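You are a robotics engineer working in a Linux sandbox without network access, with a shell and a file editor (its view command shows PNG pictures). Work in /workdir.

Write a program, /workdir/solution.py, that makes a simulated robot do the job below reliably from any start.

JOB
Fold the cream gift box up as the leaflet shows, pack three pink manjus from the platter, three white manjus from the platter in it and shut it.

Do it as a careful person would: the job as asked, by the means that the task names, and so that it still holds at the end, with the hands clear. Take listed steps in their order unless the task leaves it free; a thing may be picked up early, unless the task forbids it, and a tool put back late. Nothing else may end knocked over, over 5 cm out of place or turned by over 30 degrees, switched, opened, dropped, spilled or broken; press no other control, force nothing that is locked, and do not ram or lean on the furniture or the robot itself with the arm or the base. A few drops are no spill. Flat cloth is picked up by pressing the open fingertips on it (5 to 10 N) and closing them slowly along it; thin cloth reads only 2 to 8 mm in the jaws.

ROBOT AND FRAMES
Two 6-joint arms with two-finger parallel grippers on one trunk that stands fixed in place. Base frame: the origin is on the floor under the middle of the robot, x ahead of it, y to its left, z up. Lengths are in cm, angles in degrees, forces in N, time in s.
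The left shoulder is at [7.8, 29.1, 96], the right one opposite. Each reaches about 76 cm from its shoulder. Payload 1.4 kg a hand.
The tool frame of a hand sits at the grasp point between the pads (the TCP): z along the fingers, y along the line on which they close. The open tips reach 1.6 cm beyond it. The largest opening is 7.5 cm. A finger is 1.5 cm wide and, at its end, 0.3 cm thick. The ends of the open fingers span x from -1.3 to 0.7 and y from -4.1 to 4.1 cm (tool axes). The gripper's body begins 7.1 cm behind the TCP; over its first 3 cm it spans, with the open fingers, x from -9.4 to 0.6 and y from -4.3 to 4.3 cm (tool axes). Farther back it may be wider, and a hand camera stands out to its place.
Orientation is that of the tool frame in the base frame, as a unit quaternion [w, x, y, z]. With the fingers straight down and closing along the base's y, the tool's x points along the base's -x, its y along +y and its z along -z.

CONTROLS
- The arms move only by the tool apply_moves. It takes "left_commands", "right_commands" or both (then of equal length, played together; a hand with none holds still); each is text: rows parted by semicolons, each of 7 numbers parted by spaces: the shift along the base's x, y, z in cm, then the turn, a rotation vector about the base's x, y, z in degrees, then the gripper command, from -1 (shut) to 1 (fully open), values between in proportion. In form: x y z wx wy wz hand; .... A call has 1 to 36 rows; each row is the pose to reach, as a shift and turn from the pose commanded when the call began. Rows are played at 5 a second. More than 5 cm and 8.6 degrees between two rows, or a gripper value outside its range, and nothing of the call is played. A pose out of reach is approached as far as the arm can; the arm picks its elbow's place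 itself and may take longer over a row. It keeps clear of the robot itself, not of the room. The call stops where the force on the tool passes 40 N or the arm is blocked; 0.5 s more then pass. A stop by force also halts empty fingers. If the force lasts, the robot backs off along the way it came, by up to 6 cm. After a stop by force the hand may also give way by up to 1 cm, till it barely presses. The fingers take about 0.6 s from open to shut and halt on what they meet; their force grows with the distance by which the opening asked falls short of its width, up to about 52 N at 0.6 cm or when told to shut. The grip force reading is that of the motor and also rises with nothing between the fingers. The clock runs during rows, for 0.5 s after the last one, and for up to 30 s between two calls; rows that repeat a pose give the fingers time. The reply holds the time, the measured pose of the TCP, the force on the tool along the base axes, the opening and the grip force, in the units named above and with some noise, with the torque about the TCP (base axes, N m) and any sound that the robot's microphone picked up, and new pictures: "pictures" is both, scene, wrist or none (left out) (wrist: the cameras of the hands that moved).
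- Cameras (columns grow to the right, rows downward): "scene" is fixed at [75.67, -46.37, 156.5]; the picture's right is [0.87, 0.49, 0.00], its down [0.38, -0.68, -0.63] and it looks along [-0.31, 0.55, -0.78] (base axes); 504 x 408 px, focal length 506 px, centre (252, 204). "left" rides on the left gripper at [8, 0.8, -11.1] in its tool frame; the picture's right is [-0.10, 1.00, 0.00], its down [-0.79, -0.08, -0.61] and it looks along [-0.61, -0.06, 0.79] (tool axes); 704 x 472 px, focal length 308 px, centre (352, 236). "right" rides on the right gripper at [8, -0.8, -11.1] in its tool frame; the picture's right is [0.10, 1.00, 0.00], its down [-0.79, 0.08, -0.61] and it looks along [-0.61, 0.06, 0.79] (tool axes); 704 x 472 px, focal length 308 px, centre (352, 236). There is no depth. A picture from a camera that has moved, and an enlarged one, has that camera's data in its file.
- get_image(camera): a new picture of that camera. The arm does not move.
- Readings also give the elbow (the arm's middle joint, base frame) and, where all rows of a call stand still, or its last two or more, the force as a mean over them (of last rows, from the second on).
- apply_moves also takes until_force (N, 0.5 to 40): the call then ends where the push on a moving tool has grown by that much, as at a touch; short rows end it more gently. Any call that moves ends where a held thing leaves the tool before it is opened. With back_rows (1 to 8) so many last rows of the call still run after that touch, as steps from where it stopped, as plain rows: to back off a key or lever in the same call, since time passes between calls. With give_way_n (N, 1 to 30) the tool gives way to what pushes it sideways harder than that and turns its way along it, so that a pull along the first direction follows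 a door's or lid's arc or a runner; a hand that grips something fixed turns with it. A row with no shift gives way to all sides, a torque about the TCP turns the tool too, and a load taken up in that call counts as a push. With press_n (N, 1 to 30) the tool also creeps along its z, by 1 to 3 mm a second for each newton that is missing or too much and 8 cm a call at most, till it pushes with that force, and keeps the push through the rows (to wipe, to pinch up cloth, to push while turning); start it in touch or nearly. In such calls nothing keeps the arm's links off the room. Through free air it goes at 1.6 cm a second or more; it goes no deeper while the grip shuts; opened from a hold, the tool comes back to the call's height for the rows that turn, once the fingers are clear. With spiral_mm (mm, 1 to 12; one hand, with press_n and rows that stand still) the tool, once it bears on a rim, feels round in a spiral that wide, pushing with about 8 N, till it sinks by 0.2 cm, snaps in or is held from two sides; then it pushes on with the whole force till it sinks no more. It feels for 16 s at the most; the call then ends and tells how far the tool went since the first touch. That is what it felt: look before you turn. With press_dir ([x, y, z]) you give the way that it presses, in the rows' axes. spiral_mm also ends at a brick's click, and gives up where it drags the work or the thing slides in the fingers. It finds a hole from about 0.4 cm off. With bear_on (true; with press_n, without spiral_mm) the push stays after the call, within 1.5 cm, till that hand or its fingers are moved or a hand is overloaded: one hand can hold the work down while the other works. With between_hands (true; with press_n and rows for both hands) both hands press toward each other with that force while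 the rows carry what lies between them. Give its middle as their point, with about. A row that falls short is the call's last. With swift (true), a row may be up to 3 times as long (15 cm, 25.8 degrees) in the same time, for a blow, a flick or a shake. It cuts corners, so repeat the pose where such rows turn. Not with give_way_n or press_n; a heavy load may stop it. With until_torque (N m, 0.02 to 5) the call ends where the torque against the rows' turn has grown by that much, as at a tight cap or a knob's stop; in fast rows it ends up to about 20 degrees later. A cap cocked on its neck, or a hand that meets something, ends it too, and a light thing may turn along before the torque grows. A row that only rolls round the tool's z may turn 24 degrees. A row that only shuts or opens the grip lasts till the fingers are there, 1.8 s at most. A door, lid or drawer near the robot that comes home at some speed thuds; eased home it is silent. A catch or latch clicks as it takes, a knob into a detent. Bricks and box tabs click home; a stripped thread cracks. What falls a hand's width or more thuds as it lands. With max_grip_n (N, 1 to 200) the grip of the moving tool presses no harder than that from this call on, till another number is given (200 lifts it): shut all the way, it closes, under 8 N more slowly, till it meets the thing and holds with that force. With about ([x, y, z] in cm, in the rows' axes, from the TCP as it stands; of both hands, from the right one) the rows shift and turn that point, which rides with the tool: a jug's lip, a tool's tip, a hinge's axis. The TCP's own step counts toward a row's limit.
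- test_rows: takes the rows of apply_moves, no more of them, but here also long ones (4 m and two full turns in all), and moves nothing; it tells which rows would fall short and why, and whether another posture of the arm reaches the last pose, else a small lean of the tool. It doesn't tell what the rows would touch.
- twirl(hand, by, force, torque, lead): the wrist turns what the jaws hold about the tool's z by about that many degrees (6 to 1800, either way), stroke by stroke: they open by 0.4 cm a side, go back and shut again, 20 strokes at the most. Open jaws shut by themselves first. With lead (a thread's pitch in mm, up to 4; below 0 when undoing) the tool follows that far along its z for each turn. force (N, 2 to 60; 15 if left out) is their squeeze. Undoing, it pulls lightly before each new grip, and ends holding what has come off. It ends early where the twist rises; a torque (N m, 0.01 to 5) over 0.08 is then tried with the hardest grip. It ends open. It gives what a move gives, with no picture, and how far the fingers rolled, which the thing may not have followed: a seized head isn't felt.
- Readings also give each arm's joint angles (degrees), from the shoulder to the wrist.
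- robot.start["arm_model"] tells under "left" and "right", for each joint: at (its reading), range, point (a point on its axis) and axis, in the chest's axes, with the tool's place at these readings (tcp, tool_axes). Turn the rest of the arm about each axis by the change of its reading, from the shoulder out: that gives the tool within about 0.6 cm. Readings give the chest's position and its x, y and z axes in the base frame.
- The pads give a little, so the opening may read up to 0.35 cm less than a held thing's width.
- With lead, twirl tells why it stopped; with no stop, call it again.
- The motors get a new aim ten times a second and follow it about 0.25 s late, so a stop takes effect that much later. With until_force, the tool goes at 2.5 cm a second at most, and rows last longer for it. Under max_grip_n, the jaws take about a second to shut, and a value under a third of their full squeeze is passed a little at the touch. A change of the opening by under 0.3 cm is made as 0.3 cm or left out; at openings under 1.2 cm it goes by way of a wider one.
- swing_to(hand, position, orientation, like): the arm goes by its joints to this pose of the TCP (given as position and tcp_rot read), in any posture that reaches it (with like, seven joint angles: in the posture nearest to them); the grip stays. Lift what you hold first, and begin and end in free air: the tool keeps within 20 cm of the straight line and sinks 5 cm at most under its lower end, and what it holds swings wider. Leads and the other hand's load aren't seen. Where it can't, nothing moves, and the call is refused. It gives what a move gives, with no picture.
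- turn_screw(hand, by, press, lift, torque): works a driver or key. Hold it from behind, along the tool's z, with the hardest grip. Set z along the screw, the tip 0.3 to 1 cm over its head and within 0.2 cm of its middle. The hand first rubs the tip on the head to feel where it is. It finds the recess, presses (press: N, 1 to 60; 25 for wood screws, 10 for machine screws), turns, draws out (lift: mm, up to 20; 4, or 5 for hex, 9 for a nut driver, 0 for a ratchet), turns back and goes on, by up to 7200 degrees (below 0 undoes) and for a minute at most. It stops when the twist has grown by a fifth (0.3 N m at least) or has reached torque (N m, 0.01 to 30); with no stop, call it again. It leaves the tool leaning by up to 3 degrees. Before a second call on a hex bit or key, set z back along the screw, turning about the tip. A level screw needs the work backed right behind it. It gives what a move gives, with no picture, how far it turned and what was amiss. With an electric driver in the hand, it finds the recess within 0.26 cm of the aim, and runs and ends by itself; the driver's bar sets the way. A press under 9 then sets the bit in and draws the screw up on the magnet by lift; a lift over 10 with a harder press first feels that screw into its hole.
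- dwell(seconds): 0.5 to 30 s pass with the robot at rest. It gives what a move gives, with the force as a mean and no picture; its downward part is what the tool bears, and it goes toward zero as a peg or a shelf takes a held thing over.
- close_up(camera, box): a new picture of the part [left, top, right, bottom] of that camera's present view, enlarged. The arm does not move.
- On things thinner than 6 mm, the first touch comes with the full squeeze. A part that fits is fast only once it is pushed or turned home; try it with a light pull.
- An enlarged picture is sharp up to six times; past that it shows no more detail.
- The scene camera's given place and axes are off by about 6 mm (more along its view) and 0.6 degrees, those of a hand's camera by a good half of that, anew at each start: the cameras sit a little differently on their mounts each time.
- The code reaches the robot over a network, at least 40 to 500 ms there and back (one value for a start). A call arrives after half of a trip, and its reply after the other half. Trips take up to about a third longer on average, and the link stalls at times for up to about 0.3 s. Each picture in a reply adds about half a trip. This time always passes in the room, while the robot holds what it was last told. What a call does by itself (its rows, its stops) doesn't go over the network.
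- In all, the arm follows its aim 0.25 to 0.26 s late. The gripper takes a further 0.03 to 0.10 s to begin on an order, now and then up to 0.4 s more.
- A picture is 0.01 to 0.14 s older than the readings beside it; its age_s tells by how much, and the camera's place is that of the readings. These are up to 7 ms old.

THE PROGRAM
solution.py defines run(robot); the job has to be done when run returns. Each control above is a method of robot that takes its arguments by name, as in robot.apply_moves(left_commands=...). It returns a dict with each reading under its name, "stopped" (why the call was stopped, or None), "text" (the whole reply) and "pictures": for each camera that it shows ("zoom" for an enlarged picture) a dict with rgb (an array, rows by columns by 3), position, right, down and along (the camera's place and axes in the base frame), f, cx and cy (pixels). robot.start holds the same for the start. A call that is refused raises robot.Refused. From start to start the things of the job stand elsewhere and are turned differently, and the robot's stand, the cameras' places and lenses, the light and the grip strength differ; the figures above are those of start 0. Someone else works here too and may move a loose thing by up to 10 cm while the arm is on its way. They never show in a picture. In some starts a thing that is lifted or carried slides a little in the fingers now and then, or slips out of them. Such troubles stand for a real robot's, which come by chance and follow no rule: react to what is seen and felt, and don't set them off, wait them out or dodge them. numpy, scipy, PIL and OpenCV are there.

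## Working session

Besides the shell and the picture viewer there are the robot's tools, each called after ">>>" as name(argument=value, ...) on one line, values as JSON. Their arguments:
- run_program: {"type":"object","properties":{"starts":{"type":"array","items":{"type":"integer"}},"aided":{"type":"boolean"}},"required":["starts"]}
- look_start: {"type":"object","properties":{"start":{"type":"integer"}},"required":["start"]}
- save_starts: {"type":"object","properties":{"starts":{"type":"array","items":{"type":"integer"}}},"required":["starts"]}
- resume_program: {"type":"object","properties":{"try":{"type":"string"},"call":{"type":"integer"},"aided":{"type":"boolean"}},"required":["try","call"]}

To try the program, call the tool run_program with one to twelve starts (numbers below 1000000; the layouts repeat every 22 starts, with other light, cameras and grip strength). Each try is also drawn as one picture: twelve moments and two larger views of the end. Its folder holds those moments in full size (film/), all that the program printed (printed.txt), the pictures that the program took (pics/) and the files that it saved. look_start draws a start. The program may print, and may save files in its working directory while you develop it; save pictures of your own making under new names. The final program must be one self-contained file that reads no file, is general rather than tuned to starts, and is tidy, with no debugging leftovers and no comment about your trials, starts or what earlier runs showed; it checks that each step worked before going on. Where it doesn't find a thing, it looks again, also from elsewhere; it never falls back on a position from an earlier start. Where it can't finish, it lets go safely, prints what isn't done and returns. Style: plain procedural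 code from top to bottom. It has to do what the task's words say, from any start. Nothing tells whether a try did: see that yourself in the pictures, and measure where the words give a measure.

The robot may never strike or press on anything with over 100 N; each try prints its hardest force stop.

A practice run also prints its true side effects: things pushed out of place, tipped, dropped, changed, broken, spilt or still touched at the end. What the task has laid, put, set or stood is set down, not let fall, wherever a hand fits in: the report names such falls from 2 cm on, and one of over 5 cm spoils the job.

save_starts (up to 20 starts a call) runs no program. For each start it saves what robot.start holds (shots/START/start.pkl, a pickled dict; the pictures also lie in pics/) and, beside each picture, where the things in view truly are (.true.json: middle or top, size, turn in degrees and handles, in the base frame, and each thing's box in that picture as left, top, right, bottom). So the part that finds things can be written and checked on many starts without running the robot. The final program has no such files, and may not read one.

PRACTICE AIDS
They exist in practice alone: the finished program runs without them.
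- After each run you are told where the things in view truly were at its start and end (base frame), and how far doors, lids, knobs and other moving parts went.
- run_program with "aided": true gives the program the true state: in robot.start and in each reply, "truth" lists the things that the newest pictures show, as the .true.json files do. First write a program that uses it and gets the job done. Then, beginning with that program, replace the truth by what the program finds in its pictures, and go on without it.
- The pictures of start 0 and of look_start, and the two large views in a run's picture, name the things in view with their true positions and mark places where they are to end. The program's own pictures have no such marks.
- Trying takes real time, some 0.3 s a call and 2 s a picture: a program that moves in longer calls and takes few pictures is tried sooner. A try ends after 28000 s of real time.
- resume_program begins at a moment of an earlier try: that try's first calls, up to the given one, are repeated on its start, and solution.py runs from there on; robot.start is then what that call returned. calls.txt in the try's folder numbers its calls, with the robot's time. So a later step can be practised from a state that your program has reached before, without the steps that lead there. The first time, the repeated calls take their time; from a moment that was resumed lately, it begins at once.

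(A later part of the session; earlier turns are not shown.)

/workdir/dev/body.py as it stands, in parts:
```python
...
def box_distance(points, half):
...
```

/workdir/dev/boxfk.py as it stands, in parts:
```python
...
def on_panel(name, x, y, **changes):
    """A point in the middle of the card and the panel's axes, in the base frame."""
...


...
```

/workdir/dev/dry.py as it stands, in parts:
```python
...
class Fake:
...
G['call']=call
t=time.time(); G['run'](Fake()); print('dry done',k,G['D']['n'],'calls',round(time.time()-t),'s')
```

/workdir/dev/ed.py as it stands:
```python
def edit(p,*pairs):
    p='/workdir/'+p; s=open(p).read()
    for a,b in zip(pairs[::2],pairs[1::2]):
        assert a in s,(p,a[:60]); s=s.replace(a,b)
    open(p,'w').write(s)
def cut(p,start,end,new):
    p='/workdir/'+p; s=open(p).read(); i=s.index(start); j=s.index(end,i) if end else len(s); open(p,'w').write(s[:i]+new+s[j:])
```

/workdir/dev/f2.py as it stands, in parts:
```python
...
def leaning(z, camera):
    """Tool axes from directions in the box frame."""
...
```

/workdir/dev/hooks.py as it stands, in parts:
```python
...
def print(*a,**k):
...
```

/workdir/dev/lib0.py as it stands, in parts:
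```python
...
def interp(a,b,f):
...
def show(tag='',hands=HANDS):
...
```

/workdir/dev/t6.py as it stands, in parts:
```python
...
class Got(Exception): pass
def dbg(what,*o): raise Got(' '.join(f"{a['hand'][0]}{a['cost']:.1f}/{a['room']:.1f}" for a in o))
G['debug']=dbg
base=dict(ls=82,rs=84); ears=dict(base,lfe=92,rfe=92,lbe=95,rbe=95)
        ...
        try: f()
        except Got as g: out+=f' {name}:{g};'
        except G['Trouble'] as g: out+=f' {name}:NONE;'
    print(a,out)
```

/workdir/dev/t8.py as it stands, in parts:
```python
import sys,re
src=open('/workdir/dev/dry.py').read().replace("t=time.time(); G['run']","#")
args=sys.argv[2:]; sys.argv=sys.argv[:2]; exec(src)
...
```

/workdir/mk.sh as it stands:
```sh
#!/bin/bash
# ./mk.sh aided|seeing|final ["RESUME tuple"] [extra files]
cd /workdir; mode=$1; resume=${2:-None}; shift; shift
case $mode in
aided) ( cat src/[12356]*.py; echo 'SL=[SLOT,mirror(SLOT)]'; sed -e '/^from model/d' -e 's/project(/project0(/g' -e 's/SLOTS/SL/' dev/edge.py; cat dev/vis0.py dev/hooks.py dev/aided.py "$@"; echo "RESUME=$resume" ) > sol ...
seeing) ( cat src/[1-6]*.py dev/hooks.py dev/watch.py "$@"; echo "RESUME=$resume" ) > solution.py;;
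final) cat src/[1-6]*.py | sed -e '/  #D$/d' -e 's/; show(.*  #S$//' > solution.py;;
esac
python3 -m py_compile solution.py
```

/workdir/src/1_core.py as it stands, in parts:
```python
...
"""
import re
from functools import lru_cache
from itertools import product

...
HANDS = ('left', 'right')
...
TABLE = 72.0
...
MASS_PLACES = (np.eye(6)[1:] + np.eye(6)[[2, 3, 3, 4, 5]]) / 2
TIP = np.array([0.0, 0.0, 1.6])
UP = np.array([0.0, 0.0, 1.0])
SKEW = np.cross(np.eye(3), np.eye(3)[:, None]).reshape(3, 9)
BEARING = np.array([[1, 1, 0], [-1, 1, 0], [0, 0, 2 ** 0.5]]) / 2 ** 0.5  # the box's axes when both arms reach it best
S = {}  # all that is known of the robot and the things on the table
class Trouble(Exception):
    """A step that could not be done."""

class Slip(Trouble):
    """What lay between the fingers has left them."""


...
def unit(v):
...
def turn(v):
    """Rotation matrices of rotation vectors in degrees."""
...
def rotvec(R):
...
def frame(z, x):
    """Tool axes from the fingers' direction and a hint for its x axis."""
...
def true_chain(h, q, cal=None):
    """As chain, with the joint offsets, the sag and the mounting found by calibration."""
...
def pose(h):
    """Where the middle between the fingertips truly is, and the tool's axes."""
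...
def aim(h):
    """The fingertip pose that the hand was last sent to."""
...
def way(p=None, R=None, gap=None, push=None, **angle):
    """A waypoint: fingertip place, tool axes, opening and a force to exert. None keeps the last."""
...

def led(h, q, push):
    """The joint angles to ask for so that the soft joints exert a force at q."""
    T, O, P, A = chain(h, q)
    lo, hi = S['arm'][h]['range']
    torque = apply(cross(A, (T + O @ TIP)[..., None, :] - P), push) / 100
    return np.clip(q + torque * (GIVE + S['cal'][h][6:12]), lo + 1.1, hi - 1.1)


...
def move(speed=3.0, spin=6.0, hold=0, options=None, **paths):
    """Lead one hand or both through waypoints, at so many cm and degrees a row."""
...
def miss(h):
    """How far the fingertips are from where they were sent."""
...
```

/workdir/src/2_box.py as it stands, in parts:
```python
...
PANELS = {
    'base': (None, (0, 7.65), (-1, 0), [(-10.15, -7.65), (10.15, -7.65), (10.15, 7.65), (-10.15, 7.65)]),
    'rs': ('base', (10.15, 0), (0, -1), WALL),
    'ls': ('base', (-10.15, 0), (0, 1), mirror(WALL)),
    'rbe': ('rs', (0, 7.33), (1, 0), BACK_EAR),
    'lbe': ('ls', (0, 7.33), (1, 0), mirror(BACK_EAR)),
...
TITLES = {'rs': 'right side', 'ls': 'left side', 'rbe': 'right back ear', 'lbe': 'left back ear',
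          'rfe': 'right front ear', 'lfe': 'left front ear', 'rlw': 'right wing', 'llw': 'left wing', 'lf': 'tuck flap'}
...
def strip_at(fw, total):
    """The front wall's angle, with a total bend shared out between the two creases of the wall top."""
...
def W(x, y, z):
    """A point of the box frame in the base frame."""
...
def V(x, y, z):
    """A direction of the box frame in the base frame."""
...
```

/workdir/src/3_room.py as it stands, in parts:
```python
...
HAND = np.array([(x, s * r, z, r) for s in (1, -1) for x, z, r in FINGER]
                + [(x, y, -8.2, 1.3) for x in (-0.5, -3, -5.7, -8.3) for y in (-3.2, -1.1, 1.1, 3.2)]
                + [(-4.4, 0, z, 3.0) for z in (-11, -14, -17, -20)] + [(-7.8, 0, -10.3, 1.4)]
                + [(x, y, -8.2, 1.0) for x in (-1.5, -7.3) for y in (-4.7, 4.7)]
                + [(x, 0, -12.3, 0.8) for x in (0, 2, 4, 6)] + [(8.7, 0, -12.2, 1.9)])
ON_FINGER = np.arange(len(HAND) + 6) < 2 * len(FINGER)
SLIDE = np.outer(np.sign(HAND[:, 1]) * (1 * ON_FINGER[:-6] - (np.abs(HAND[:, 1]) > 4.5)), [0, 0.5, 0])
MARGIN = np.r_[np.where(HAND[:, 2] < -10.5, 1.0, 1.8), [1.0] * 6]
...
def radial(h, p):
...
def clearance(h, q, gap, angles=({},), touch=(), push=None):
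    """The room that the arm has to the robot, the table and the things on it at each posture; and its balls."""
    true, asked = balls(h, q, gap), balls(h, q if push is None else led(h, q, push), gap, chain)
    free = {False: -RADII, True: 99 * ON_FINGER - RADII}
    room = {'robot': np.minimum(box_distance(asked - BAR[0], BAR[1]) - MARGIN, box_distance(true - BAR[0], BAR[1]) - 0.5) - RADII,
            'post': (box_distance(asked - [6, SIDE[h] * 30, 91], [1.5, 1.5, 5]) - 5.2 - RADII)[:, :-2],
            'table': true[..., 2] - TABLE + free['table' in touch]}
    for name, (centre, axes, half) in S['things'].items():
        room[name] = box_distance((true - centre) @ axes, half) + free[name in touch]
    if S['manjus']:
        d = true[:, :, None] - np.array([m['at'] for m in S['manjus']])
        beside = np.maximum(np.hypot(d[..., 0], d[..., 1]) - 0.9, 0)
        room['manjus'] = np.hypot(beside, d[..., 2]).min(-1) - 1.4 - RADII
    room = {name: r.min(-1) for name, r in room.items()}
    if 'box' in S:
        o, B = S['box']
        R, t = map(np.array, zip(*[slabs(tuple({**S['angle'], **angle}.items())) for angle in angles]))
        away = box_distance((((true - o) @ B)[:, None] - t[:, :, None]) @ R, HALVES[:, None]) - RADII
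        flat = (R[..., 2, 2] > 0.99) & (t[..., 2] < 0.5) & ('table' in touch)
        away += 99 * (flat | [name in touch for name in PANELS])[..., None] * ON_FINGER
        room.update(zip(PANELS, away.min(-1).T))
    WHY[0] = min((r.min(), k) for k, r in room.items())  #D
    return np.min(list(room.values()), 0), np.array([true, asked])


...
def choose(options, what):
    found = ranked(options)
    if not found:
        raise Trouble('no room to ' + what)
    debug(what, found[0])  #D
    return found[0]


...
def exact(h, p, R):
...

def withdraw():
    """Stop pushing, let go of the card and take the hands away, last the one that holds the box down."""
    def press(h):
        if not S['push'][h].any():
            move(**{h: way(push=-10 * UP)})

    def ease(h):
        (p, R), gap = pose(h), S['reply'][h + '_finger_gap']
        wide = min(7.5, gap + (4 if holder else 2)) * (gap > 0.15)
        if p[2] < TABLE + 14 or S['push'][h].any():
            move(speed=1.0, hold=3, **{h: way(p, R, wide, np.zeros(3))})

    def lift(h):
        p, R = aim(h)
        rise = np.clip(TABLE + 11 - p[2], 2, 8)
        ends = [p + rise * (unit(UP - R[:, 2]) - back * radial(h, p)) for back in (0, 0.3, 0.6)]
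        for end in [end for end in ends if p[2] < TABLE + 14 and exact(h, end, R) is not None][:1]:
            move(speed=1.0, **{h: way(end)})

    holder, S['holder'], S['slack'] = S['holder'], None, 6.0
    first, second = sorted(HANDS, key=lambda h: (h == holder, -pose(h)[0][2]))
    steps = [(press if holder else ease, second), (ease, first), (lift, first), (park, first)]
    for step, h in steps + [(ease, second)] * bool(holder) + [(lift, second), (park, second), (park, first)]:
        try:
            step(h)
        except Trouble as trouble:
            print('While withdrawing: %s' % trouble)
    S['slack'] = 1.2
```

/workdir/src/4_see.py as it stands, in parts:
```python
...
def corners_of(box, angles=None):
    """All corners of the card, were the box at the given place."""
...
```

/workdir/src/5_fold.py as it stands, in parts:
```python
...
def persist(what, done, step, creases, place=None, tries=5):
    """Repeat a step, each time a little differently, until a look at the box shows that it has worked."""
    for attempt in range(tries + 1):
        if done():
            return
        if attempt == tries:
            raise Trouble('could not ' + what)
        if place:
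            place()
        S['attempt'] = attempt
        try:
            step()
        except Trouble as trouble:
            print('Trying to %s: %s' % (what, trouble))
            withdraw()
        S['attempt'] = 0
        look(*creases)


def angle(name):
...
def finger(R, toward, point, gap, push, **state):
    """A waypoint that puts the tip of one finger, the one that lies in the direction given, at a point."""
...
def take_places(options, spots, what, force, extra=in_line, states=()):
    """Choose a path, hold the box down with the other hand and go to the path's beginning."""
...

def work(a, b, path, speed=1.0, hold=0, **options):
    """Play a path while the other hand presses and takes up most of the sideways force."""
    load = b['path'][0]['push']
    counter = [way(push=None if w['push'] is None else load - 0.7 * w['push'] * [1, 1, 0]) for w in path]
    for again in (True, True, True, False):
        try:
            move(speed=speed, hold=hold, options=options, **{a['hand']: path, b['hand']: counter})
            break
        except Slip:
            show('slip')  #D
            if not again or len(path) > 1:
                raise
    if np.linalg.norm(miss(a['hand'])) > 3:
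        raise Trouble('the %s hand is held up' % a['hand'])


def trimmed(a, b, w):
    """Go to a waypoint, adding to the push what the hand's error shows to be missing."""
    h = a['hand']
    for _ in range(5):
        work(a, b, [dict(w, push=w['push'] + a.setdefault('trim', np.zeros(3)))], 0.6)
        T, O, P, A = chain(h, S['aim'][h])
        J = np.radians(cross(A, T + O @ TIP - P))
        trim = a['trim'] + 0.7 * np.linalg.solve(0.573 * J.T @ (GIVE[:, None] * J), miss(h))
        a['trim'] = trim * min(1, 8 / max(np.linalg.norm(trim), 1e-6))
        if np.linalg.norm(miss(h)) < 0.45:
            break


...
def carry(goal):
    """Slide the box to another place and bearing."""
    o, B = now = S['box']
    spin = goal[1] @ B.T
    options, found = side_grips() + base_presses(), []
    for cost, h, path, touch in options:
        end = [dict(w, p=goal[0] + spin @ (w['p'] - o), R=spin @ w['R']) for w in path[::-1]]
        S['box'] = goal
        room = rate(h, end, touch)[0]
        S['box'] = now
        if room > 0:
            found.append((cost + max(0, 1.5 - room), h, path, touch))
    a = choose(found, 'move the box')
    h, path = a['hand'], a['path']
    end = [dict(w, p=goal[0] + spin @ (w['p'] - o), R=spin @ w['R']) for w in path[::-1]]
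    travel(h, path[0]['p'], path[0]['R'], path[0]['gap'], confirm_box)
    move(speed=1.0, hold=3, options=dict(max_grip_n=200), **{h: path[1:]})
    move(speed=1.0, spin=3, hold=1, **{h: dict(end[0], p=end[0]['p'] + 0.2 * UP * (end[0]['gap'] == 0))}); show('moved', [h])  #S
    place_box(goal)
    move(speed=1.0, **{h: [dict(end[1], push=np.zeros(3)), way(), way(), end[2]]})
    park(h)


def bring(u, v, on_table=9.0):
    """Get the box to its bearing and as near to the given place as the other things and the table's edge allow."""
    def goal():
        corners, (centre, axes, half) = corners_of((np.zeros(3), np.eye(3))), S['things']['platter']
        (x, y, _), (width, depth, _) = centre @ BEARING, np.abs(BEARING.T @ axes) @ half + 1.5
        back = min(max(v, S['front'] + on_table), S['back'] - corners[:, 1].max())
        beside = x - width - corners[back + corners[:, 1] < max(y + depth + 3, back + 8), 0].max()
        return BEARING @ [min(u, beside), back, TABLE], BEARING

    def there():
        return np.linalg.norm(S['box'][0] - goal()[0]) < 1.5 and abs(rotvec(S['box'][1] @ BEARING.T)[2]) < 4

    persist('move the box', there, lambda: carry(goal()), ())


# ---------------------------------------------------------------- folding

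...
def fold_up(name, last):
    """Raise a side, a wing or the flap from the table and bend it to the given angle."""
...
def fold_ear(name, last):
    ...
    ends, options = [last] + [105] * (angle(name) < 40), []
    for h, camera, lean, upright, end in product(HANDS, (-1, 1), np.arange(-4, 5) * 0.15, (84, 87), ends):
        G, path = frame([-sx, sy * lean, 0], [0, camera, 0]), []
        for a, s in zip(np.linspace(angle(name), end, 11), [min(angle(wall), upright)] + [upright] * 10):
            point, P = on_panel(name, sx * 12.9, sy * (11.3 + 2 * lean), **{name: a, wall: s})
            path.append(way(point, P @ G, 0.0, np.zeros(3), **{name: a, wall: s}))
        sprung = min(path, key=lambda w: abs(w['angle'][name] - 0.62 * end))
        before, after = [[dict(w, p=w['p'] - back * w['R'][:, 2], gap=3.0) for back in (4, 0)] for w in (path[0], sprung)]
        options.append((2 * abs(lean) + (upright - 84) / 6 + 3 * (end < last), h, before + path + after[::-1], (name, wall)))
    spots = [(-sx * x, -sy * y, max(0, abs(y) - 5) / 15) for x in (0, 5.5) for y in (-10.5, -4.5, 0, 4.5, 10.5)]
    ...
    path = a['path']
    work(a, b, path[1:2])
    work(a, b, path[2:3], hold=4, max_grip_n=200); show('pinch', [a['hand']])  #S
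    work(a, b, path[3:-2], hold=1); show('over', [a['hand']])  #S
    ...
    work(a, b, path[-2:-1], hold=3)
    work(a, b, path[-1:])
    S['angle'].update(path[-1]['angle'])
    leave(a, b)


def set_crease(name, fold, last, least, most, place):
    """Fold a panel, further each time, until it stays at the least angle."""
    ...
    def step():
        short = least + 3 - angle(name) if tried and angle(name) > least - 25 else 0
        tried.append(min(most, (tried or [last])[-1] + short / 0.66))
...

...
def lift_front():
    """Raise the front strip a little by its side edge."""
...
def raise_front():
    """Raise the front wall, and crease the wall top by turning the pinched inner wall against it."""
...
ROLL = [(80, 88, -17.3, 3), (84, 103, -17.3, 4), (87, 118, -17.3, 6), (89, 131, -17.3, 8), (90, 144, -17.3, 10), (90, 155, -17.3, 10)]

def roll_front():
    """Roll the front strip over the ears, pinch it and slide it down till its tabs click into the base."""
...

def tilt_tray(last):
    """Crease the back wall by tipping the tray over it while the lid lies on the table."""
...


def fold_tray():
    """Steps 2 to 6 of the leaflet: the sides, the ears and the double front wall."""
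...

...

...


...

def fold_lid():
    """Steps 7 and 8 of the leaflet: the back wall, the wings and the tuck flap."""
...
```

```bash
cd /workdir; cat > /tmp/e.py <<'E'
from ed import *
edit('src/1_core.py',
'''class Slip(Trouble):''','''class NoRoom(Trouble):
    """The arms cannot get at the work where it lies."""


class Slip(Trouble):''',
'''def led(h, q, push):
    """The joint angles to ask for so that the soft joints exert a force at q."""''',
'''def led(h, q, push, point=TIP):
    """The joint angles to ask for so that the soft joints, at q, exert a force with a point of the hand."""''',
'(T + O @ TIP)[..., None, :] - P), push)','(T + O @ point)[..., None, :] - P), push)',
'TIP = np.array([0.0, 0.0, 1.6])\n','TIP = np.array([0.0, 0.0, 1.6])\nPALM = np.array([-9.0, 0.0, -7.1])\n')
edit('src/3_room.py',"raise Trouble('no room to ' + what)","raise NoRoom('no room to ' + what)")
cut('src/3_room.py','def withdraw():',None,'''def withdraw():
    """Stop pushing, let go of the card and take the hands away, last the one that holds the box down."""
    def press(h):
        if not S['push'][h].any():
            move(**{h: way(push=-10 * UP)})

    def relax(h):
        if h in low or S['push'][h].any():
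            move(speed=1.0, **{h: way(*pose(h), push=np.zeros(3))})

    def let_go(h):
        if h in low and 0.15 < S['reply'][h + '_finger_gap'] < wide[h] - 0.4:
            move(hold=4, **{h: way(gap=wide[h])})

    def lift(h):
        p, R = aim(h)
        rise = np.clip(TABLE + 11 - p[2], 2, 8)
        ends = [p + rise * (unit(UP - R[:, 2]) - back * radial(h, p)) for back in (0, 0.3, 0.6)]
        for end in [end for end in ends if h in low and exact(h, end, R) is not None][:1]:
            move(speed=1.0, **{h: way(end)})

    holder, S['holder'], S['slack'] = S['holder'], None, 6.0
    low = [h for h in HANDS if pose(h)[0][2] < TABLE + 14]
    wide = {h: min(7.5, S['reply'][h + '_finger_gap'] + (4 if holder else 2)) for h in HANDS}
    first, second = sorted(HANDS, key=lambda h: (h == holder, -pose(h)[0][2]))
    steps = [(press if holder else relax, second)]
    steps += [(step, h) for h in (first, second) for step in (relax, let_go, let_go, let_go, lift, lift, park)]
    for step, h in steps + [(park, first)]:
        try:
            step(h)
        except Trouble as trouble:
            print('While withdrawing: %s' % trouble)
    S['slack'] = 1.2
''')
edit('src/3_room.py','''        for end in [end for end in ends if h in low and exact(h, end, R) is not None][:1]:
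            move(speed=1.0, **{h: way(end)})
''','''        for end in [end for end in ends if h in low and exact(h, end, R) is not None][:1]:
            move(speed=1.0, **{h: way(end)})
            low.remove(h)
''')
edit('src/5_fold.py',
'''        if place:
            place()
        S['attempt'] = attempt
''','''        if place:
            S['attempt'] = attempt
            place()
        S['attempt'] = attempt
''',
'''    move(speed=1.0, spin=3, hold=1, **{h: dict(end[0], p=end[0]['p'] + 0.2 * UP * (end[0]['gap'] == 0))}); show('moved', [h])  #S
''','''    if end[0]['gap']:
        drag = dict(end[0], push=end[0]['push'] + 5 * unit(end[0]['p'] - path[-1]['p']))
        move(speed=1.0, spin=3, hold=1, **{h: [way(push=drag['push']), drag]}); show('dragged', [h])  #S
        end = [dict(w, p=w['p'] - miss(h) * [1, 1, 0]) for w in end]
    else:
        move(speed=1.0, spin=3, hold=1, **{h: dict(end[0], p=end[0]['p'] + 0.2 * UP)}); show('moved', [h])  #S
''')
cut('src/5_fold.py','def bring(u, v','# ---------------------------------------------------------------- folding','''def work_place(u, v, on_table=9.0):
    """The box at its bearing and as near to the given place as the other things and the table's edge allow."""
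    corners, (centre, axes, half) = corners_of((np.zeros(3), np.eye(3))), S['things']['platter']
    (x, y, _), (width, depth, _) = centre @ BEARING, np.abs(BEARING.T @ axes) @ half + 1.5
    back = min(max(v, S['front'] + on_table), S['back'] - corners[:, 1].max())
    beside = x - width - corners[back + corners[:, 1] < max(y + depth + 3, back + 8), 0].max()
    return BEARING @ [min(u, beside), back, TABLE], BEARING


def bring(*place):
    """Get the box to a work place; where the work has failed twice, set it there more exactly."""
    def there():
        off = np.linalg.norm(S['box'][0] - work_place(*place)[0]), abs(rotvec(S['box'][1] @ BEARING.T)[2])
        return max(off[0] / 1.5, off[1] / 4) < next(limits, 1.0)

    limits = iter([0.4] * (S['attempt'] == 2))
    persist('move the box', there, lambda: carry(work_place(*place)), ())


''')
edit('src/5_fold.py',
'''    for h, camera, lean, upright, end in product(HANDS, (-1, 1), np.arange(-4, 5) * 0.15, (84, 87), ends):
        G, path = frame([-sx, sy * lean, 0], [0, camera, 0]), []
        for a, s in zip(np.linspace(angle(name), end, 11), [min(angle(wall), upright)] + [upright] * 10):
            point, P = on_panel(name, sx * 12.9, sy * (11.3 + 2 * lean), **{name: a, wall: s})
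            path.append(way(point, P @ G, 0.0, np.zeros(3), **{name: a, wall: s}))
''','''    leans = [(lean, lean) for lean in np.arange(-4, 5) * 0.15] + [(0.6, 0.3), (0.8, 0.4)]
    for h, camera, lean, upright, end in product(HANDS, (-1, 1), leans, (84, 87), ends):
        path = []
        for a, s in zip(np.linspace(angle(name), end, 11), [min(angle(wall), upright)] + [upright] * 10):
            point, P = on_panel(name, sx * 12.9, sy * (11.3 + 1.5 * np.mean(lean)), **{name: a, wall: s})
            G = frame([-sx, sy * np.interp(a, [20, 150], lean), 0], [0, camera, 0])
            path.append(way(point, P @ G, 0.0, np.zeros(3), **{name: a, wall: s}))
''',
"(2 * abs(lean) + (upright - 84) / 6","(2 * abs(lean[0]) + np.ptp(lean) + (upright - 84) / 6",
"work(a, b, path[2:3], hold=4, max_grip_n=200)","work(a, b, path[2:3], hold=5, max_grip_n=25)",
"    work(a, b, path[-1:])\n","    work(a, b, path[-1:], max_grip_n=200)\n",
"angle(name) > least - 25","angle(name) > least - 14")
cut('src/5_fold.py','def roll_front():','def tilt_tray','''def roll_paths():
    """Ways to push the front strip over the ears with one finger, to pinch it, and to tip the hand till its palm lies on it."""
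    inward, options = V(0, 1, 0), []
    fw, total = angle('fw'), angle('wt') + angle('iw')
    states = [(fw - 12, total, -17.3, 0)]
    states += [(fw + f * max(0, 74 - fw), total + 12 * f, -17.3, 2 * f) for f in np.linspace(0, 1, 4)]
    states += [s for s in ROLL if s[1] > min(total + 15, 150)]
    for h, camera, tilt, lean in product(HANDS, (-1, 1), (0, 0.15, -0.15), (0.1, 0.2)):
        x, path = 3.8 * camera, []
        for fw, total, y, force in states:
            R = leaning((tilt * camera, lean * np.interp(total, [100, 150], [1, 0]), -1), (camera, 0, 0))
            state = strip_at(fw, total)
            point, P = on_panel('iw', x, y, **state)
            point = point - 0.15 * P[:, 2] - np.interp(fw + total, [50, 85, 97, 163, 180], [1.1, 0.55, 0.3, 0.22, 0]) * inward
            wall = on_panel('fw', x, -12.75, **state)[0] - 0.15 * inward
            span = (point - wall) @ R[:, 1] * np.sign(R[:, 1] @ inward) + np.interp(fw + total, [180, 215], [0.8, 0])
            push = force * P[:, 2] * ([1, 1, 1] if force < 2.5 else UP)
            path.append(finger(R, inward, point, np.clip(span, 0, 7.5) * (fw + total > 110), push, **state))
        shut = [way(W(x, -7.25, 2.3), R, 0.0, np.zeros(3), **strip_at(90, 180))
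                for R in (R, leaning((0.53 * camera, 0, -1), (camera, 0, 0)))]
        path = [dict(path[0], p=path[0]['p'] + 3 * UP)] + path + shut
        options.append((abs(tilt) * 5 + (0.2 - lean) * 3, h, path, ('iw', 'wt', 'fw', 'rfe', 'lfe', 'base', 'palm')))
    return options


def press_home(a, b, tipped):
    """Bear on the wall top with the palm, the wall lying loosely between the fingers, till both tabs click."""
    h, S['clicks'] = a['hand'], 0
    for grip, tip in ((10, 0), (22, 4), (6, 7)):
        R = turn(tip * tipped['R'][:, 1]) @ tipped['R']
        work(a, b, [dict(tipped, p=tipped['p'] + 0.15 * tip * UP, R=R)], hold=1, max_grip_n=grip); show('tipped', [h])  #S
        q = S['aim'][h]
        for force in (14, 21, 27, 32):
            T, O = true_chain(h, led(h, q, -force * UP, PALM))[:2]
            move(speed=0.6, hold=2, **{h: way(T + O @ TIP, O)}); show('down', [h])  #S
            if S['clicks'] >= 2:
                return
    raise Trouble('the tabs do not click')


def roll_front():
    """Roll the front strip over the ears, pinch it and press it down till its tabs click into the base."""
    spots = [(x, y, max(0, y - 2) / 5) for x in (-6, -3, 0, 3, 6) for y in (2, 4, 5.5)]
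    swing = [strip_at(93, total) for total in range(60, 130, 10)]
    a, b = take_places(roll_paths(), spots, 'roll the front', 16.0, lambda a, b: 0.0, swing)
    h, path = a['hand'], a['path']
    work(a, b, path[1:6]); show('raised', [h])  #S
    for w in path[6:-2]:
        past_ears = sum(w['angle'].values()) > 225
        try:
            trimmed(a, b, w, 1 if past_ears else 4); show('roll %d' % sum(w['angle'].values()), [h])  #S
        except Slip:
            if not past_ears:
                raise
    for grip, pull in ((200, -5), (200, 2), (12, 4), (200, 4)):
        if S['reply'][h + '_finger_gap'] > 1.15:
            work(a, b, [dict(path[-2], push=pull * UP)], hold=5, max_grip_n=grip); show('pinch', [h])  #S
    if S['reply'][h + '_finger_gap'] > 1.15:
        raise Trouble('the inner wall does not close')
    press_home(a, b, path[-1])
    S['angle'].update(fw=90, wt=80, iw=100, rs=90, ls=90, rfe=90, lfe=90)
    withdraw()


''')
edit('src/5_fold.py',
"def work(a, b, path, speed=1.0, hold=0, **options):","def work(a, b, path, speed=1.0, hold=0, tries=4, **options):",
"    for again in (True, True, True, False):\n","    for left in range(tries, 0, -1):\n",
"if not again or len(path) > 1:","if left == 1 or len(path) > 1:",
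"def trimmed(a, b, w):","def trimmed(a, b, w, tries):",
"a.setdefault('trim', np.zeros(3)))], 0.6)","a.setdefault('trim', np.zeros(3)))], 0.6, 0, tries)")
cut('src/5_fold.py','def fold_tray():','def fold_lid','''def raise_a_side():
    """Raise whichever side can be reached where the blank lies, so that there is something to carry it by."""
    for name in ('ls', 'rs'):
        try:
            return fold_up(name, 147)
        except NoRoom:
            pass
    carry(work_place(17, 36))


def fold_tray():
    """Steps 2 to 6 of the leaflet: the sides, the ears and the double front wall."""
    def straighten():
        bring(22, 39, 16)
        for name in tops:
            persist('straighten the ' + TITLES[name], lambda: angle(name) > min(tops[name] - 4, 80),
                    lambda: fold_up(name, 94), (name,), tries=3)

    tops = {}
    persist('raise a side', lambda: max(angle('ls'), angle('rs')) > 60, raise_a_side, ('ls', 'rs'), tries=7)
    for name in ('ls', 'rs'):
        set_crease(name, fold_up, 147, 78, 152, lambda: bring(17, 36))
        tops[name] = angle(name)
    for name, last in (('lbe', 154), ('rbe', 154), ('rfe', 150)):
        set_crease(name, fold_ear, last, 84, 166, lambda: bring(17, 36))
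    set_crease('lfe', fold_ear, 150, 84, 166, lambda: bring(22, 39, 16))
    persist('raise the front wall', lambda: angle('fw') > 12 and angle('wt') + angle('iw') > 30,
            lambda: raise_front() if angle('fw') > 6 else lift_front(), ('fw', 'wt'), straighten)
    persist('lock the front wall', lambda: angle('fw') > 82 and angle('wt') + angle('iw') > 165,
            roll_front, ('fw', 'wt', 'iw'), straighten)


''')
edit('src/3_room.py',
"        away += 99 * (flat | [name in touch for name in PANELS])[..., None] * ON_FINGER\n",
"        away += 99 * (flat | [name in touch for name in PANELS])[..., None] * ON_FINGER\n        away += 1.2 * ('palm' in touch) * np.isin(list(PANELS), ('fw', 'wt', 'iw', 'rfe', 'lfe'))[:, None] * ON_PALM\n",
"SLIDE = np.outer","ON_PALM = np.r_[HAND[:, 2] == -8.2, [False] * 6]\nSLIDE = np.outer")
E
cd dev; PYTHONPATH=. python3 /tmp/e.py; cd ..; ./mk.sh seeing; cd dev; export OMP_NUM_THREADS=1; (OPS="lfe lf2 lift raise roll" python3 t6.py 7 19.3,38 18.5,37.5 20,37 19.3,39.5 &  OPS="lfe lf2 lift raise roll" python3 t6.py 8 22,39 23,39.5 21,38 22,37.5; wait)
```

```text
22,39  lf2:l0.6/1.5 r0.6/1.5; lfe:l0.6/1.5 r0.6/1.5; lift:r1.0/1.5 l0.5/1.5; raise:r0.3/1.5 l0.8/1.4; roll:r0.0/1.5 l1.3/1.5;
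23,39.5  lf2:l0.6/1.5 r0.6/1.5; lfe:l0.6/1.5 r0.6/1.5; lift:r1.0/1.5 l0.5/1.5; raise:r0.3/1.5 l0.8/1.4; roll:r0.0/1.5 l1.3/1.5;
21,38  lf2:l0.6/1.5 r0.6/1.5; lfe:l0.9/1.0 r0.2/1.5; lift:r1.0/1.5 l0.9/1.1; raise:r0.0/1.5 l0.8/1.3; roll:r0.0/1.5 l1.3/1.5;
22,37.5  lf2:l0.6/1.5 r0.6/1.5; lfe:l0.9/1.4 r0.4/1.5; lift:r1.0/1.5 l0.6/1.5; raise:r0.0/1.5 l0.8/1.2; roll:r0.0/1.5 l1.3/1.5;
19.3,38  lf2:l0.3/1.5 r0.6/1.5; lfe:l0.9/-0.2 r0.2/1.5; lift:r1.0/1.5 l0.5/1.5; raise:r0.0/1.5 l0.8/1.4; roll:r0.0/1.5 l1.4/1.5;
18.5,37.5  lf2:l0.3/1.2 r0.6/1.5; lfe:r3.0/-0.1 l0.7/1.5; lift:r1.0/1.5 l0.5/1.5; raise:r0.0/1.5 l0.8/1.4; roll:r0.0/1.5 l1.4/1.5;
20,37  lf2:l0.3/1.5 r0.6/1.5; lfe:l1.5/0.5 r0.4/1.5; lift:r1.0/1.5 l0.9/1.2; raise:r0.0/1.5 l0.8/1.2; roll:r0.0/1.5 l1.3/1.5;
19.3,39.5  lf2:l0.6/1.5 r0.6/1.5; lfe:l0.9/0.9 r0.5/1.0; lift:r1.0/1.2 l0.5/1.5; raise:r0.3/1.5 l0.8/1.5; roll:r0.0/1.5 l1.1/1.2;
```

```bash
cd /workdir; cat > /tmp/e.py <<'E'
from ed import *
edit('src/5_fold.py',
'''            move(speed=0.6, hold=2, **{h: way(T + O @ TIP, O)}); show('down', [h])  #S
''','''            with suppress(Slip):
                move(speed=0.6, hold=2, **{h: way(T + O @ TIP, O)}); show('down', [h])  #S
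''')
edit('src/1_core.py','import re\n','import re\nfrom contextlib import suppress\n')
edit('src/3_room.py',"            move(speed=1.0, **{h: way(end)})\n","            move(speed=1.0, options=dict(max_grip_n=200), **{h: way(end)})\n")
E
cd dev; PYTHONPATH=. python3 /tmp/e.py; cd ..; ./mk.sh seeing; cd dev; cat > t9.py <<'E'
"""t9.py starts.. : which side can be folded where the blank lies"""
import sys,re
src=open('/workdir/dev/dry.py').read().replace("t=time.time(); G['run']","#")
class Got(Exception): pass
def dbg(what,*o): raise Got(' '.join(f"{a['hand'][0]}{a['cost']:.1f}/{a['room']:.1f}" for a in o))
for kk in sys.argv[1:]:
    sys.argv=['x',kk]; exec(src)
    G['begin'](Fake()); G['note'](st); G['print']=lambda *a,**k:None; G['STANCES']=[]; G['survey'](); G['debug']=dbg; out=''
    for name in ('ls','rs'):
        try: G['fold_up'](name,147)
        except Got as g: out+=f' {name}:{g};'
        except G['Trouble'] as g: out+=f' {name}:NONE;'
    print(kk,out)
E
export OMP_NUM_THREADS=1; (python3 t9.py 6 20 21 4 7 & python3 t9.py 18 8 16 3 11; wait)
```

```text
18  ls:l0.3/1.5 r1.1/1.5; rs:l1.5/1.5 r2.8/0.7;
8  ls:l0.0/1.5 r0.6/1.5; rs:r1.5/1.5 l0.6/1.5;
16  ls:l0.0/1.5 r0.6/1.5; rs:r1.5/1.5 l0.6/1.5;
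3  ls:l0.2/1.5 r0.6/1.5; rs:NONE;
11  ls:l0.0/1.5 r0.6/1.5; rs:r1.5/1.5 l0.9/1.5;
6  ls:l0.5/1.5 r1.1/1.5; rs:r1.5/1.5 l1.1/1.5;
20  ls:l0.3/1.1 r1.9/1.5; rs:l1.0/1.5 r1.4/1.5;
21  ls:l0.0/1.5 r1.1/1.5; rs:l1.2/1.5 r1.4/0.9;
4  ls:l0.3/1.5 r0.6/1.5; rs:r1.5/1.5 l0.9/1.5;
7  ls:l0.5/1.5 r0.6/1.5; rs:r1.5/1.5 l0.9/1.0;
```

```bash
cd /workdir/dev; export OMP_NUM_THREADS=1; (python3 dry.py 6 > /tmp/d6.txt 2>&1 & python3 dry.py 20 > /tmp/d20.txt 2>&1; wait); cut -c1-150 /tmp/d6.txt; grep -v '^ >' /tmp/d20.txt | cut -c1-150
```

```text
front 16.254795649075774 true 13.500229628926562 back 71.46775327708481
views left 5
views right 5
 > fold the left side l c0.5 robot2.2 p[-13. 6. 3.] z[0.1 0. ] r c1.1 rs3.8 p[3. 5. 0.] z[-0.4 0.3]
 > move the box l c0.0 lbe1.5 p[-10. 3. 7.] z[0. 0.]
 > fold the right side r c0.5 manjus-0.1 p[13. -6. 3.] z[-0.1 0. ] l c0.6 ls0.1 p[-6. -2. 0.] z[0.2 0.1]
 > move the box l c0.0 lbe1.5 p[-10. 3. 7.] z[0. 0.]
 > fold the left back ear l c0.0 bw2.6 p[-11. 11. 7.] z[0.1 -0. ] r c0.6 rfe2.9 p[5. -10. 0.] z[-0. 0.3]
 > fold the right back ear l c0.0 bw2.6 p[11. 11. 7.] z[-0.1 0. ] r c0.8 robot2.4 p[0. -10. 0.] z[-0.1 0.3]
 > fold the right front ear l c0.0 fw2.6 p[11. -11. 7.] z[-0.1 0. ] r c0.8 ls1.8 p[-6. -4. 0.] z[0.1 0.5]
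 > move the box l c0.0 manjus2.7 p[10. 3. 7.] z[0. 0.]
 > fold the left front ear l c0.9 robot0.2 p[-11. -10. 7.] z[0.1 -0.4] r c0.4 rs3.1 p[5. -0. 0.] z[-0. 0.4]
 > lift the front r c1.0 rs1.6 p[8. -15. 3.] z[-0.1 0. ] l c0.5 lbe1.5 p[-2. -3. 0.] z[0.1 -0.2]
 > raise the front r c0.5 rfe2.5 p[3. -16. 5.] z[0. 0.2] l c1.1 rbe1.5 p[0. 2. 0.] z[0.1 -0.2]
 > roll the front r c0.0 wt1.6 p[-4. -16. 8.] z[0. 0.2] l c0.4 lbe0.5 p[-6. 2. 0.] z[0.1 -0.2]
 > move the box l c0.0 manjus1.9 p[10. 3. 7.] z[0. 0.]
 > fold the tuck flap l c0.0 lf7.0 p[-3. 29. 3.] z[0. -0.1] r c1.6 rbe0.7 p[-0. 17. 0.] z[-0.1 0.6]
 > fold the right wing l c0.0 lf3.3 p[12. 19. 3.] z[-0.1 0. ] r c1.4 lbe1.0 p[-7. 15. 0.] z[-0.2 0.5]
 > fold the left wing l c0.0 lf3.3 p[-12. 19. 3.] z[0.1 -0. ] r c1.1 rbe2.1 p[5. 17. 0.] z[-0.3 0.4]
 > move the box l c0.4 base2.9 p[10. 3. 7.] z[0. 0.]
 > crease the back wall l c0.2 llw1.4 p[-10. -1. 8.] z[0. 0.2]
 > pack r c0.3 rs1.3 p[14. -2. 7.] z[0. 0.] r c0.0 iw2.4 p[0. -3. 7.] z[0. 0.]
 > pack l c0.1 manjus1.5 p[15. 6. 7.] z[0.2 0. ] l c0.3 ls0.4 p[-6. -3. 7.] z[0. 0.]
 > pack l c0.6 rlw1.1 p[15. 13. 7.] z[0.4 -0.2] l c0.7 rs0.2 p[6. -3. 7.] z[0.3 -0.4]
 > pack r c0.1 manjus3.4 p[23. -2. 7.] z[0.1 0.2] r c0.1 rbe1.0 p[0. 3. 7.] z[-0. 0.2]
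 > pack r c0.4 manjus4.5 p[23. 6. 7.] z[0.2 0.5] r c0.5 ls0.3 p[-6. 3. 7.] z[-0.3 0.5]
 > pack l c0.4 rlw1.1 p[23. 13. 7.] z[0.5 0.2] l c0.7 rs0.4 p[6. 3. 7.] z[0.3 0.5]
 > shut the lid l c1.0 rbe2.3 p[2. 28. 10.] z[0.6 -0.4] r c1.1 robot1.1 p[1. -10. 7.] z[-0.2 0.6]
The box is folded, packed and shut.
dry done 6 327 calls 69 s
front 20.235296028903537 true 18.50890266233128 back 77.38131835567084
views left 5
views right 5
Trying to fold the left front ear: no room to fold the left front ear
Trying to fold the left front ear: no room to fold the left front ear
Trying to fold the left front ear: no room to fold the left front ear
Trying to fold the left front ear: no room to fold the left front ear
Trying to fold the left front ear: no room to fold the left front ear
Stopped: could not fold the left front ear. Not done: fold the tray; fold the back wall, the wings and the flap; pack the pink manjus; pack the white 
dry done 20 98 calls 29 s
```

```bash
cd /workdir/dev; export OMP_NUM_THREADS=1; (OPS="lfe lf2 lift raise roll" python3 t6.py 20 15.6,39 15.6,41 16.5,41 17.5,42 &  OPS="lfe lf2 lift raise roll" python3 t6.py 20 17.8,43 19,44.5 15.6,43 16.5,42.5; wait)
```

```text
17.8,43  lf2:l0.6/1.5 r0.8/1.3; lfe:l0.6/1.4 r0.8/1.3; lift:r1.0/1.5 l0.8/1.5; raise:NONE; roll:NONE;
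19,44.5  lf2:l0.6/1.5 r0.8/1.3; lfe:l0.3/1.5 r1.2/1.5; lift:NONE; raise:NONE; roll:NONE;
15.6,43  lf2:l0.6/1.5 r1.0/1.5; lfe:NONE; lift:r1.0/1.5 l0.8/1.5; raise:NONE; roll:NONE;
16.5,42.5  lf2:l0.6/1.5 r0.6/1.5; lfe:l0.6/0.1 r0.5/1.0; lift:r1.0/1.5 l0.8/1.5; raise:NONE; roll:r0.8/1.5 l1.1/1.5;
15.6,39  lf2:l0.3/0.2 r0.6/1.5; lfe:NONE; lift:r1.0/1.5 l0.5/1.3; raise:r0.5/1.5 l0.8/1.5; roll:r0.0/1.5 l1.1/1.4;
15.6,41  lf2:l0.3/1.5 r0.8/1.2; lfe:NONE; lift:r1.0/1.5 l1.0/1.5; raise:r0.3/1.5 l1.6/1.5; roll:r0.0/1.5 l1.1/1.5;
16.5,41  lf2:l0.3/1.5 r0.8/1.3; lfe:NONE; lift:r1.0/1.5 l0.8/1.5; raise:r0.3/1.5 l1.6/1.5; roll:r0.0/1.5 l1.1/1.5;
17.5,42  lf2:l0.6/1.5 r0.6/1.5; lfe:l0.6/0.5 r0.6/1.5; lift:r1.0/1.5 l0.8/1.5; raise:NONE; roll:r0.0/1.5 l1.1/1.5;
```

```bash
cd /workdir; cat > /tmp/e.py <<'E'
from ed import *
cut('src/5_fold.py','def work_place(','def bring(','''def work_place(u, v, on_table=9.0, aside=1.3):
    """The box at its bearing and as near to the given place as the other things and the table's edge allow."""
    corners, (centre, axes, half) = corners_of((np.zeros(3), BEARING)) * [1, 1, 0], S['things']['platter']
    outline = np.concatenate(np.linspace(corners, np.roll(corners, -1, 0), 12))
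    v, farthest = max(v, S['front'] + on_table), S['back'] - (corners @ BEARING)[:, 1].max()
    for left, back in sorted(product(np.arange(0, 16, 0.25), (0, 0.75, 1.5)), key=lambda d: d[0] + d[1] / 2):
        origin = BEARING @ [u - left, min(v + back, farthest), TABLE]
        if box_distance((origin + outline - centre) @ axes, half).min() > aside:
            break
    return origin, BEARING


''')
edit('src/5_fold.py',"set_crease(name, fold_up, 147, 78, 152, lambda: bring(17, 36))","set_crease(name, fold_up, 147, 78, 152, lambda: bring(17, 36, 9, 4))")
E
cd dev; PYTHONPATH=. python3 /tmp/e.py; cd ..; ./mk.sh seeing; cd dev;  export OMP_NUM_THREADS=1; (python3 dry.py 7 > /tmp/d6.txt 2>&1 & python3 dry.py 20 > /tmp/d20.txt 2>&1; wait); cut -c1-150 /tmp/d6.txt | grep -v pack; cut -c1-150 /tmp/d20.txt
```

```text
front 14.739502115361635 true 13.500229628926562 back 69.10950211536164
views left 5
views right 5
 > fold the left side l c0.5 robot2.2 p[-13. 6. 3.] z[0.1 0. ] r c0.6 robot6.6 p[6. 5. 0.] z[-0.1 0.4]
 > move the box l c0.0 lbe1.5 p[-10. 3. 7.] z[0. 0.]
 > fold the right side r c0.5 manjus2.1 p[13. -6. 3.] z[-0.1 0. ] l c0.5 lbe1.6 p[-6. 2. 0.] z[0.1 -0.2]
 > move the box l c0.0 lbe1.5 p[-10. 3. 7.] z[0. 0.]
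 > fold the left back ear l c0.0 bw2.6 p[-11. 11. 7.] z[0.1 -0. ] r c0.6 rfe2.9 p[5. -10. 0.] z[-0. 0.3]
 > fold the right back ear l c0.0 bw2.6 p[11. 11. 7.] z[-0.1 0. ] r c0.7 lfe2.5 p[0. -4. 0.] z[-0.1 0.4]
 > fold the right front ear l c0.8 fw2.6 p[11. -11. 7.] z[-0.1 -0.1] r c1.6 lfe1.6 p[-6. -4. 0.] z[0. 0.6]
 > move the box l c0.0 manjus2.5 p[10. 3. 7.] z[0. 0.]
 > fold the left front ear l c1.5 robot0.4 p[-11. -10. 6.] z[0.1 -0.5] r c0.4 rbe0.5 p[6. 4. 0.] z[-0. 0.4]
 > lift the front r c1.0 rs1.6 p[8. -15. 3.] z[-0.1 0. ] l c0.5 rbe1.6 p[-2. -3. 0.] z[0.1 -0.2]
 > raise the front r c0.1 robot2.5 p[-0. -16. 5.] z[0. 0.2] l c0.9 rbe1.2 p[0. 2. 0.] z[0.1 -0.2]
 > roll the front r c0.0 rs1.5 p[-4. -16. 8.] z[0. 0.2] l c0.4 lbe0.5 p[-6. 2. 0.] z[0.1 -0.2]
 > move the box l c0.0 manjus1.7 p[10. 3. 7.] z[0. 0.]
 > fold the tuck flap l c0.0 leaflet5.9 p[-3. 29. 3.] z[0. -0.1] r c1.6 rbe0.7 p[-0. 17. 0.] z[-0.1 0.6]
 > fold the right wing l c0.0 lf3.3 p[12. 19. 3.] z[-0.1 0. ] r c1.4 lbe1.0 p[-7. 15. 0.] z[-0.2 0.5]
 > fold the left wing l c0.0 lf3.3 p[-12. 19. 3.] z[0.1 -0. ] r c1.1 rbe2.1 p[5. 17. 0.] z[-0.3 0.4]
 > move the box l c0.4 base2.9 p[10. 3. 7.] z[0. 0.]
 > crease the back wall l c0.2 llw1.4 p[-10. -1. 8.] z[0. 0.2]
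 > shut the lid l c1.1 rbe2.1 p[1. 28. 10.] z[0.5 -0.2] r c1.1 robot1.1 p[1. -10. 7.] z[-0.2 0.6]
dry done 7 327 calls 63 s
front 20.235296028903537 true 18.50890266233128 back 77.38131835567084
views left 5
views right 5
 > fold the left side l c0.3 robot1.1 p[-13. 4. 3.] z[0.1 -0. ] r c1.9 robot3.4 p[6. 3. 0.] z[-0.2 0.6]
 > move the box l c0.0 lbe1.5 p[-10. 3. 7.] z[0. 0.]
 > fold the right side r c0.5 manjus2.2 p[13. -6. 3.] z[-0.1 0. ] l c0.5 lbe1.6 p[-6. 2. 0.] z[0.1 -0.2]
 > move the box l c0.0 lbe1.5 p[-10. 3. 7.] z[0. 0.]
 > fold the left back ear l c0.0 bw2.6 p[-11. 11. 7.] z[0.1 -0. ] r c0.6 rfe2.9 p[5. -10. 0.] z[-0. 0.3]
 > fold the right back ear l c0.0 bw2.6 p[11. 11. 7.] z[-0.1 0. ] r c0.7 lfe2.5 p[0. -4. 0.] z[-0.1 0.4]
 > fold the right front ear l c0.8 fw2.6 p[11. -11. 7.] z[-0.1 -0.1] r c1.6 lfe1.6 p[-6. -4. 0.] z[0. 0.6]
 > move the box l c0.3 base2.9 p[-10. -0. 7.] z[0. 0.]
 > fold the left front ear l c0.9 robot1.4 p[-11. -10. 7.] z[0.1 -0.4] r c0.9 rfe1.4 p[5. -10. 0.] z[-0. 0.4]
 > lift the front r c1.0 rs1.6 p[8. -15. 3.] z[-0.1 0. ] l c0.5 lbe1.3 p[-2. -3. 0.] z[0.1 -0.2]
 > raise the front r c0.5 rfe3.7 p[-0. -16. 5.] z[0. 0.2] l c0.9 rbe1.5 p[0. 2. 0.] z[0.1 -0.2]
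 > roll the front r c0.0 rs1.5 p[-4. -16. 8.] z[0. 0.2] l c1.4 rbe1.9 p[0. 6. 0.] z[0.2 -0.4]
 > move the box l c0.3 manjus1.0 p[10. -0. 7.] z[0. 0.]
 > fold the tuck flap l c0.0 lf7.0 p[-3. 29. 3.] z[0. -0.1] r c1.6 rbe0.7 p[-0. 17. 0.] z[-0.1 0.6]
 > fold the right wing l c0.0 lf3.3 p[12. 19. 3.] z[-0.1 0. ] r c1.4 lbe1.0 p[-7. 15. 0.] z[-0.2 0.5]
 > fold the left wing l c0.0 lf3.3 p[-12. 19. 3.] z[0.1 -0. ] r c1.1 rbe2.1 p[5. 17. 0.] z[-0.3 0.4]
 > move the box l c0.7 iw2.3 p[10. -4. 7.] z[0. 0.]
 > crease the back wall l c0.2 llw1.4 p[-10. -1. 8.] z[0. 0.2]
 > pack l c0.1 manjus1.6 p[14. 3. 7.] z[0.2 0. ] l c0.5 iw0.8 p[-0. -3. 7.] z[0.1 0.2]
 > pack l c0.5 rs0.9 p[15. 10. 7.] z[0.4 -0.1] l c0.7 rs0.2 p[6. -3. 7.] z[0.3 -0.4]
 > pack l c0.5 rlw-0.2 p[15. 18. 7.] z[0.5 -0. ] l c0.5 manjus1.2 p[0. 3. 7.] z[0.3 0.3]
 > pack r c0.4 manjus4.5 p[23. 3. 7.] z[0.2 0.5] r c0.6 rs0.3 p[6. 3. 7.] z[0.3 0.5]
 > pack r c0.4 manjus4.5 p[23. 11. 7.] z[0.1 0.5] r c0.5 ls0.3 p[-6. 3. 7.] z[-0.3 0.5]
 > pack l c0.8 rs1.0 p[23. 19. 7.] z[0.4 0.6] l c0.7 iw-0.1 p[-6. -3. 7.] z[0.7 -0.1]
 > shut the lid l c1.0 rbe2.3 p[2. 28. 10.] z[0.6 -0.4] r c1.1 robot1.2 p[1. -10. 7.] z[-0.2 0.6]
The box is folded, packed and shut.
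dry done 20 328 calls 57 s
```

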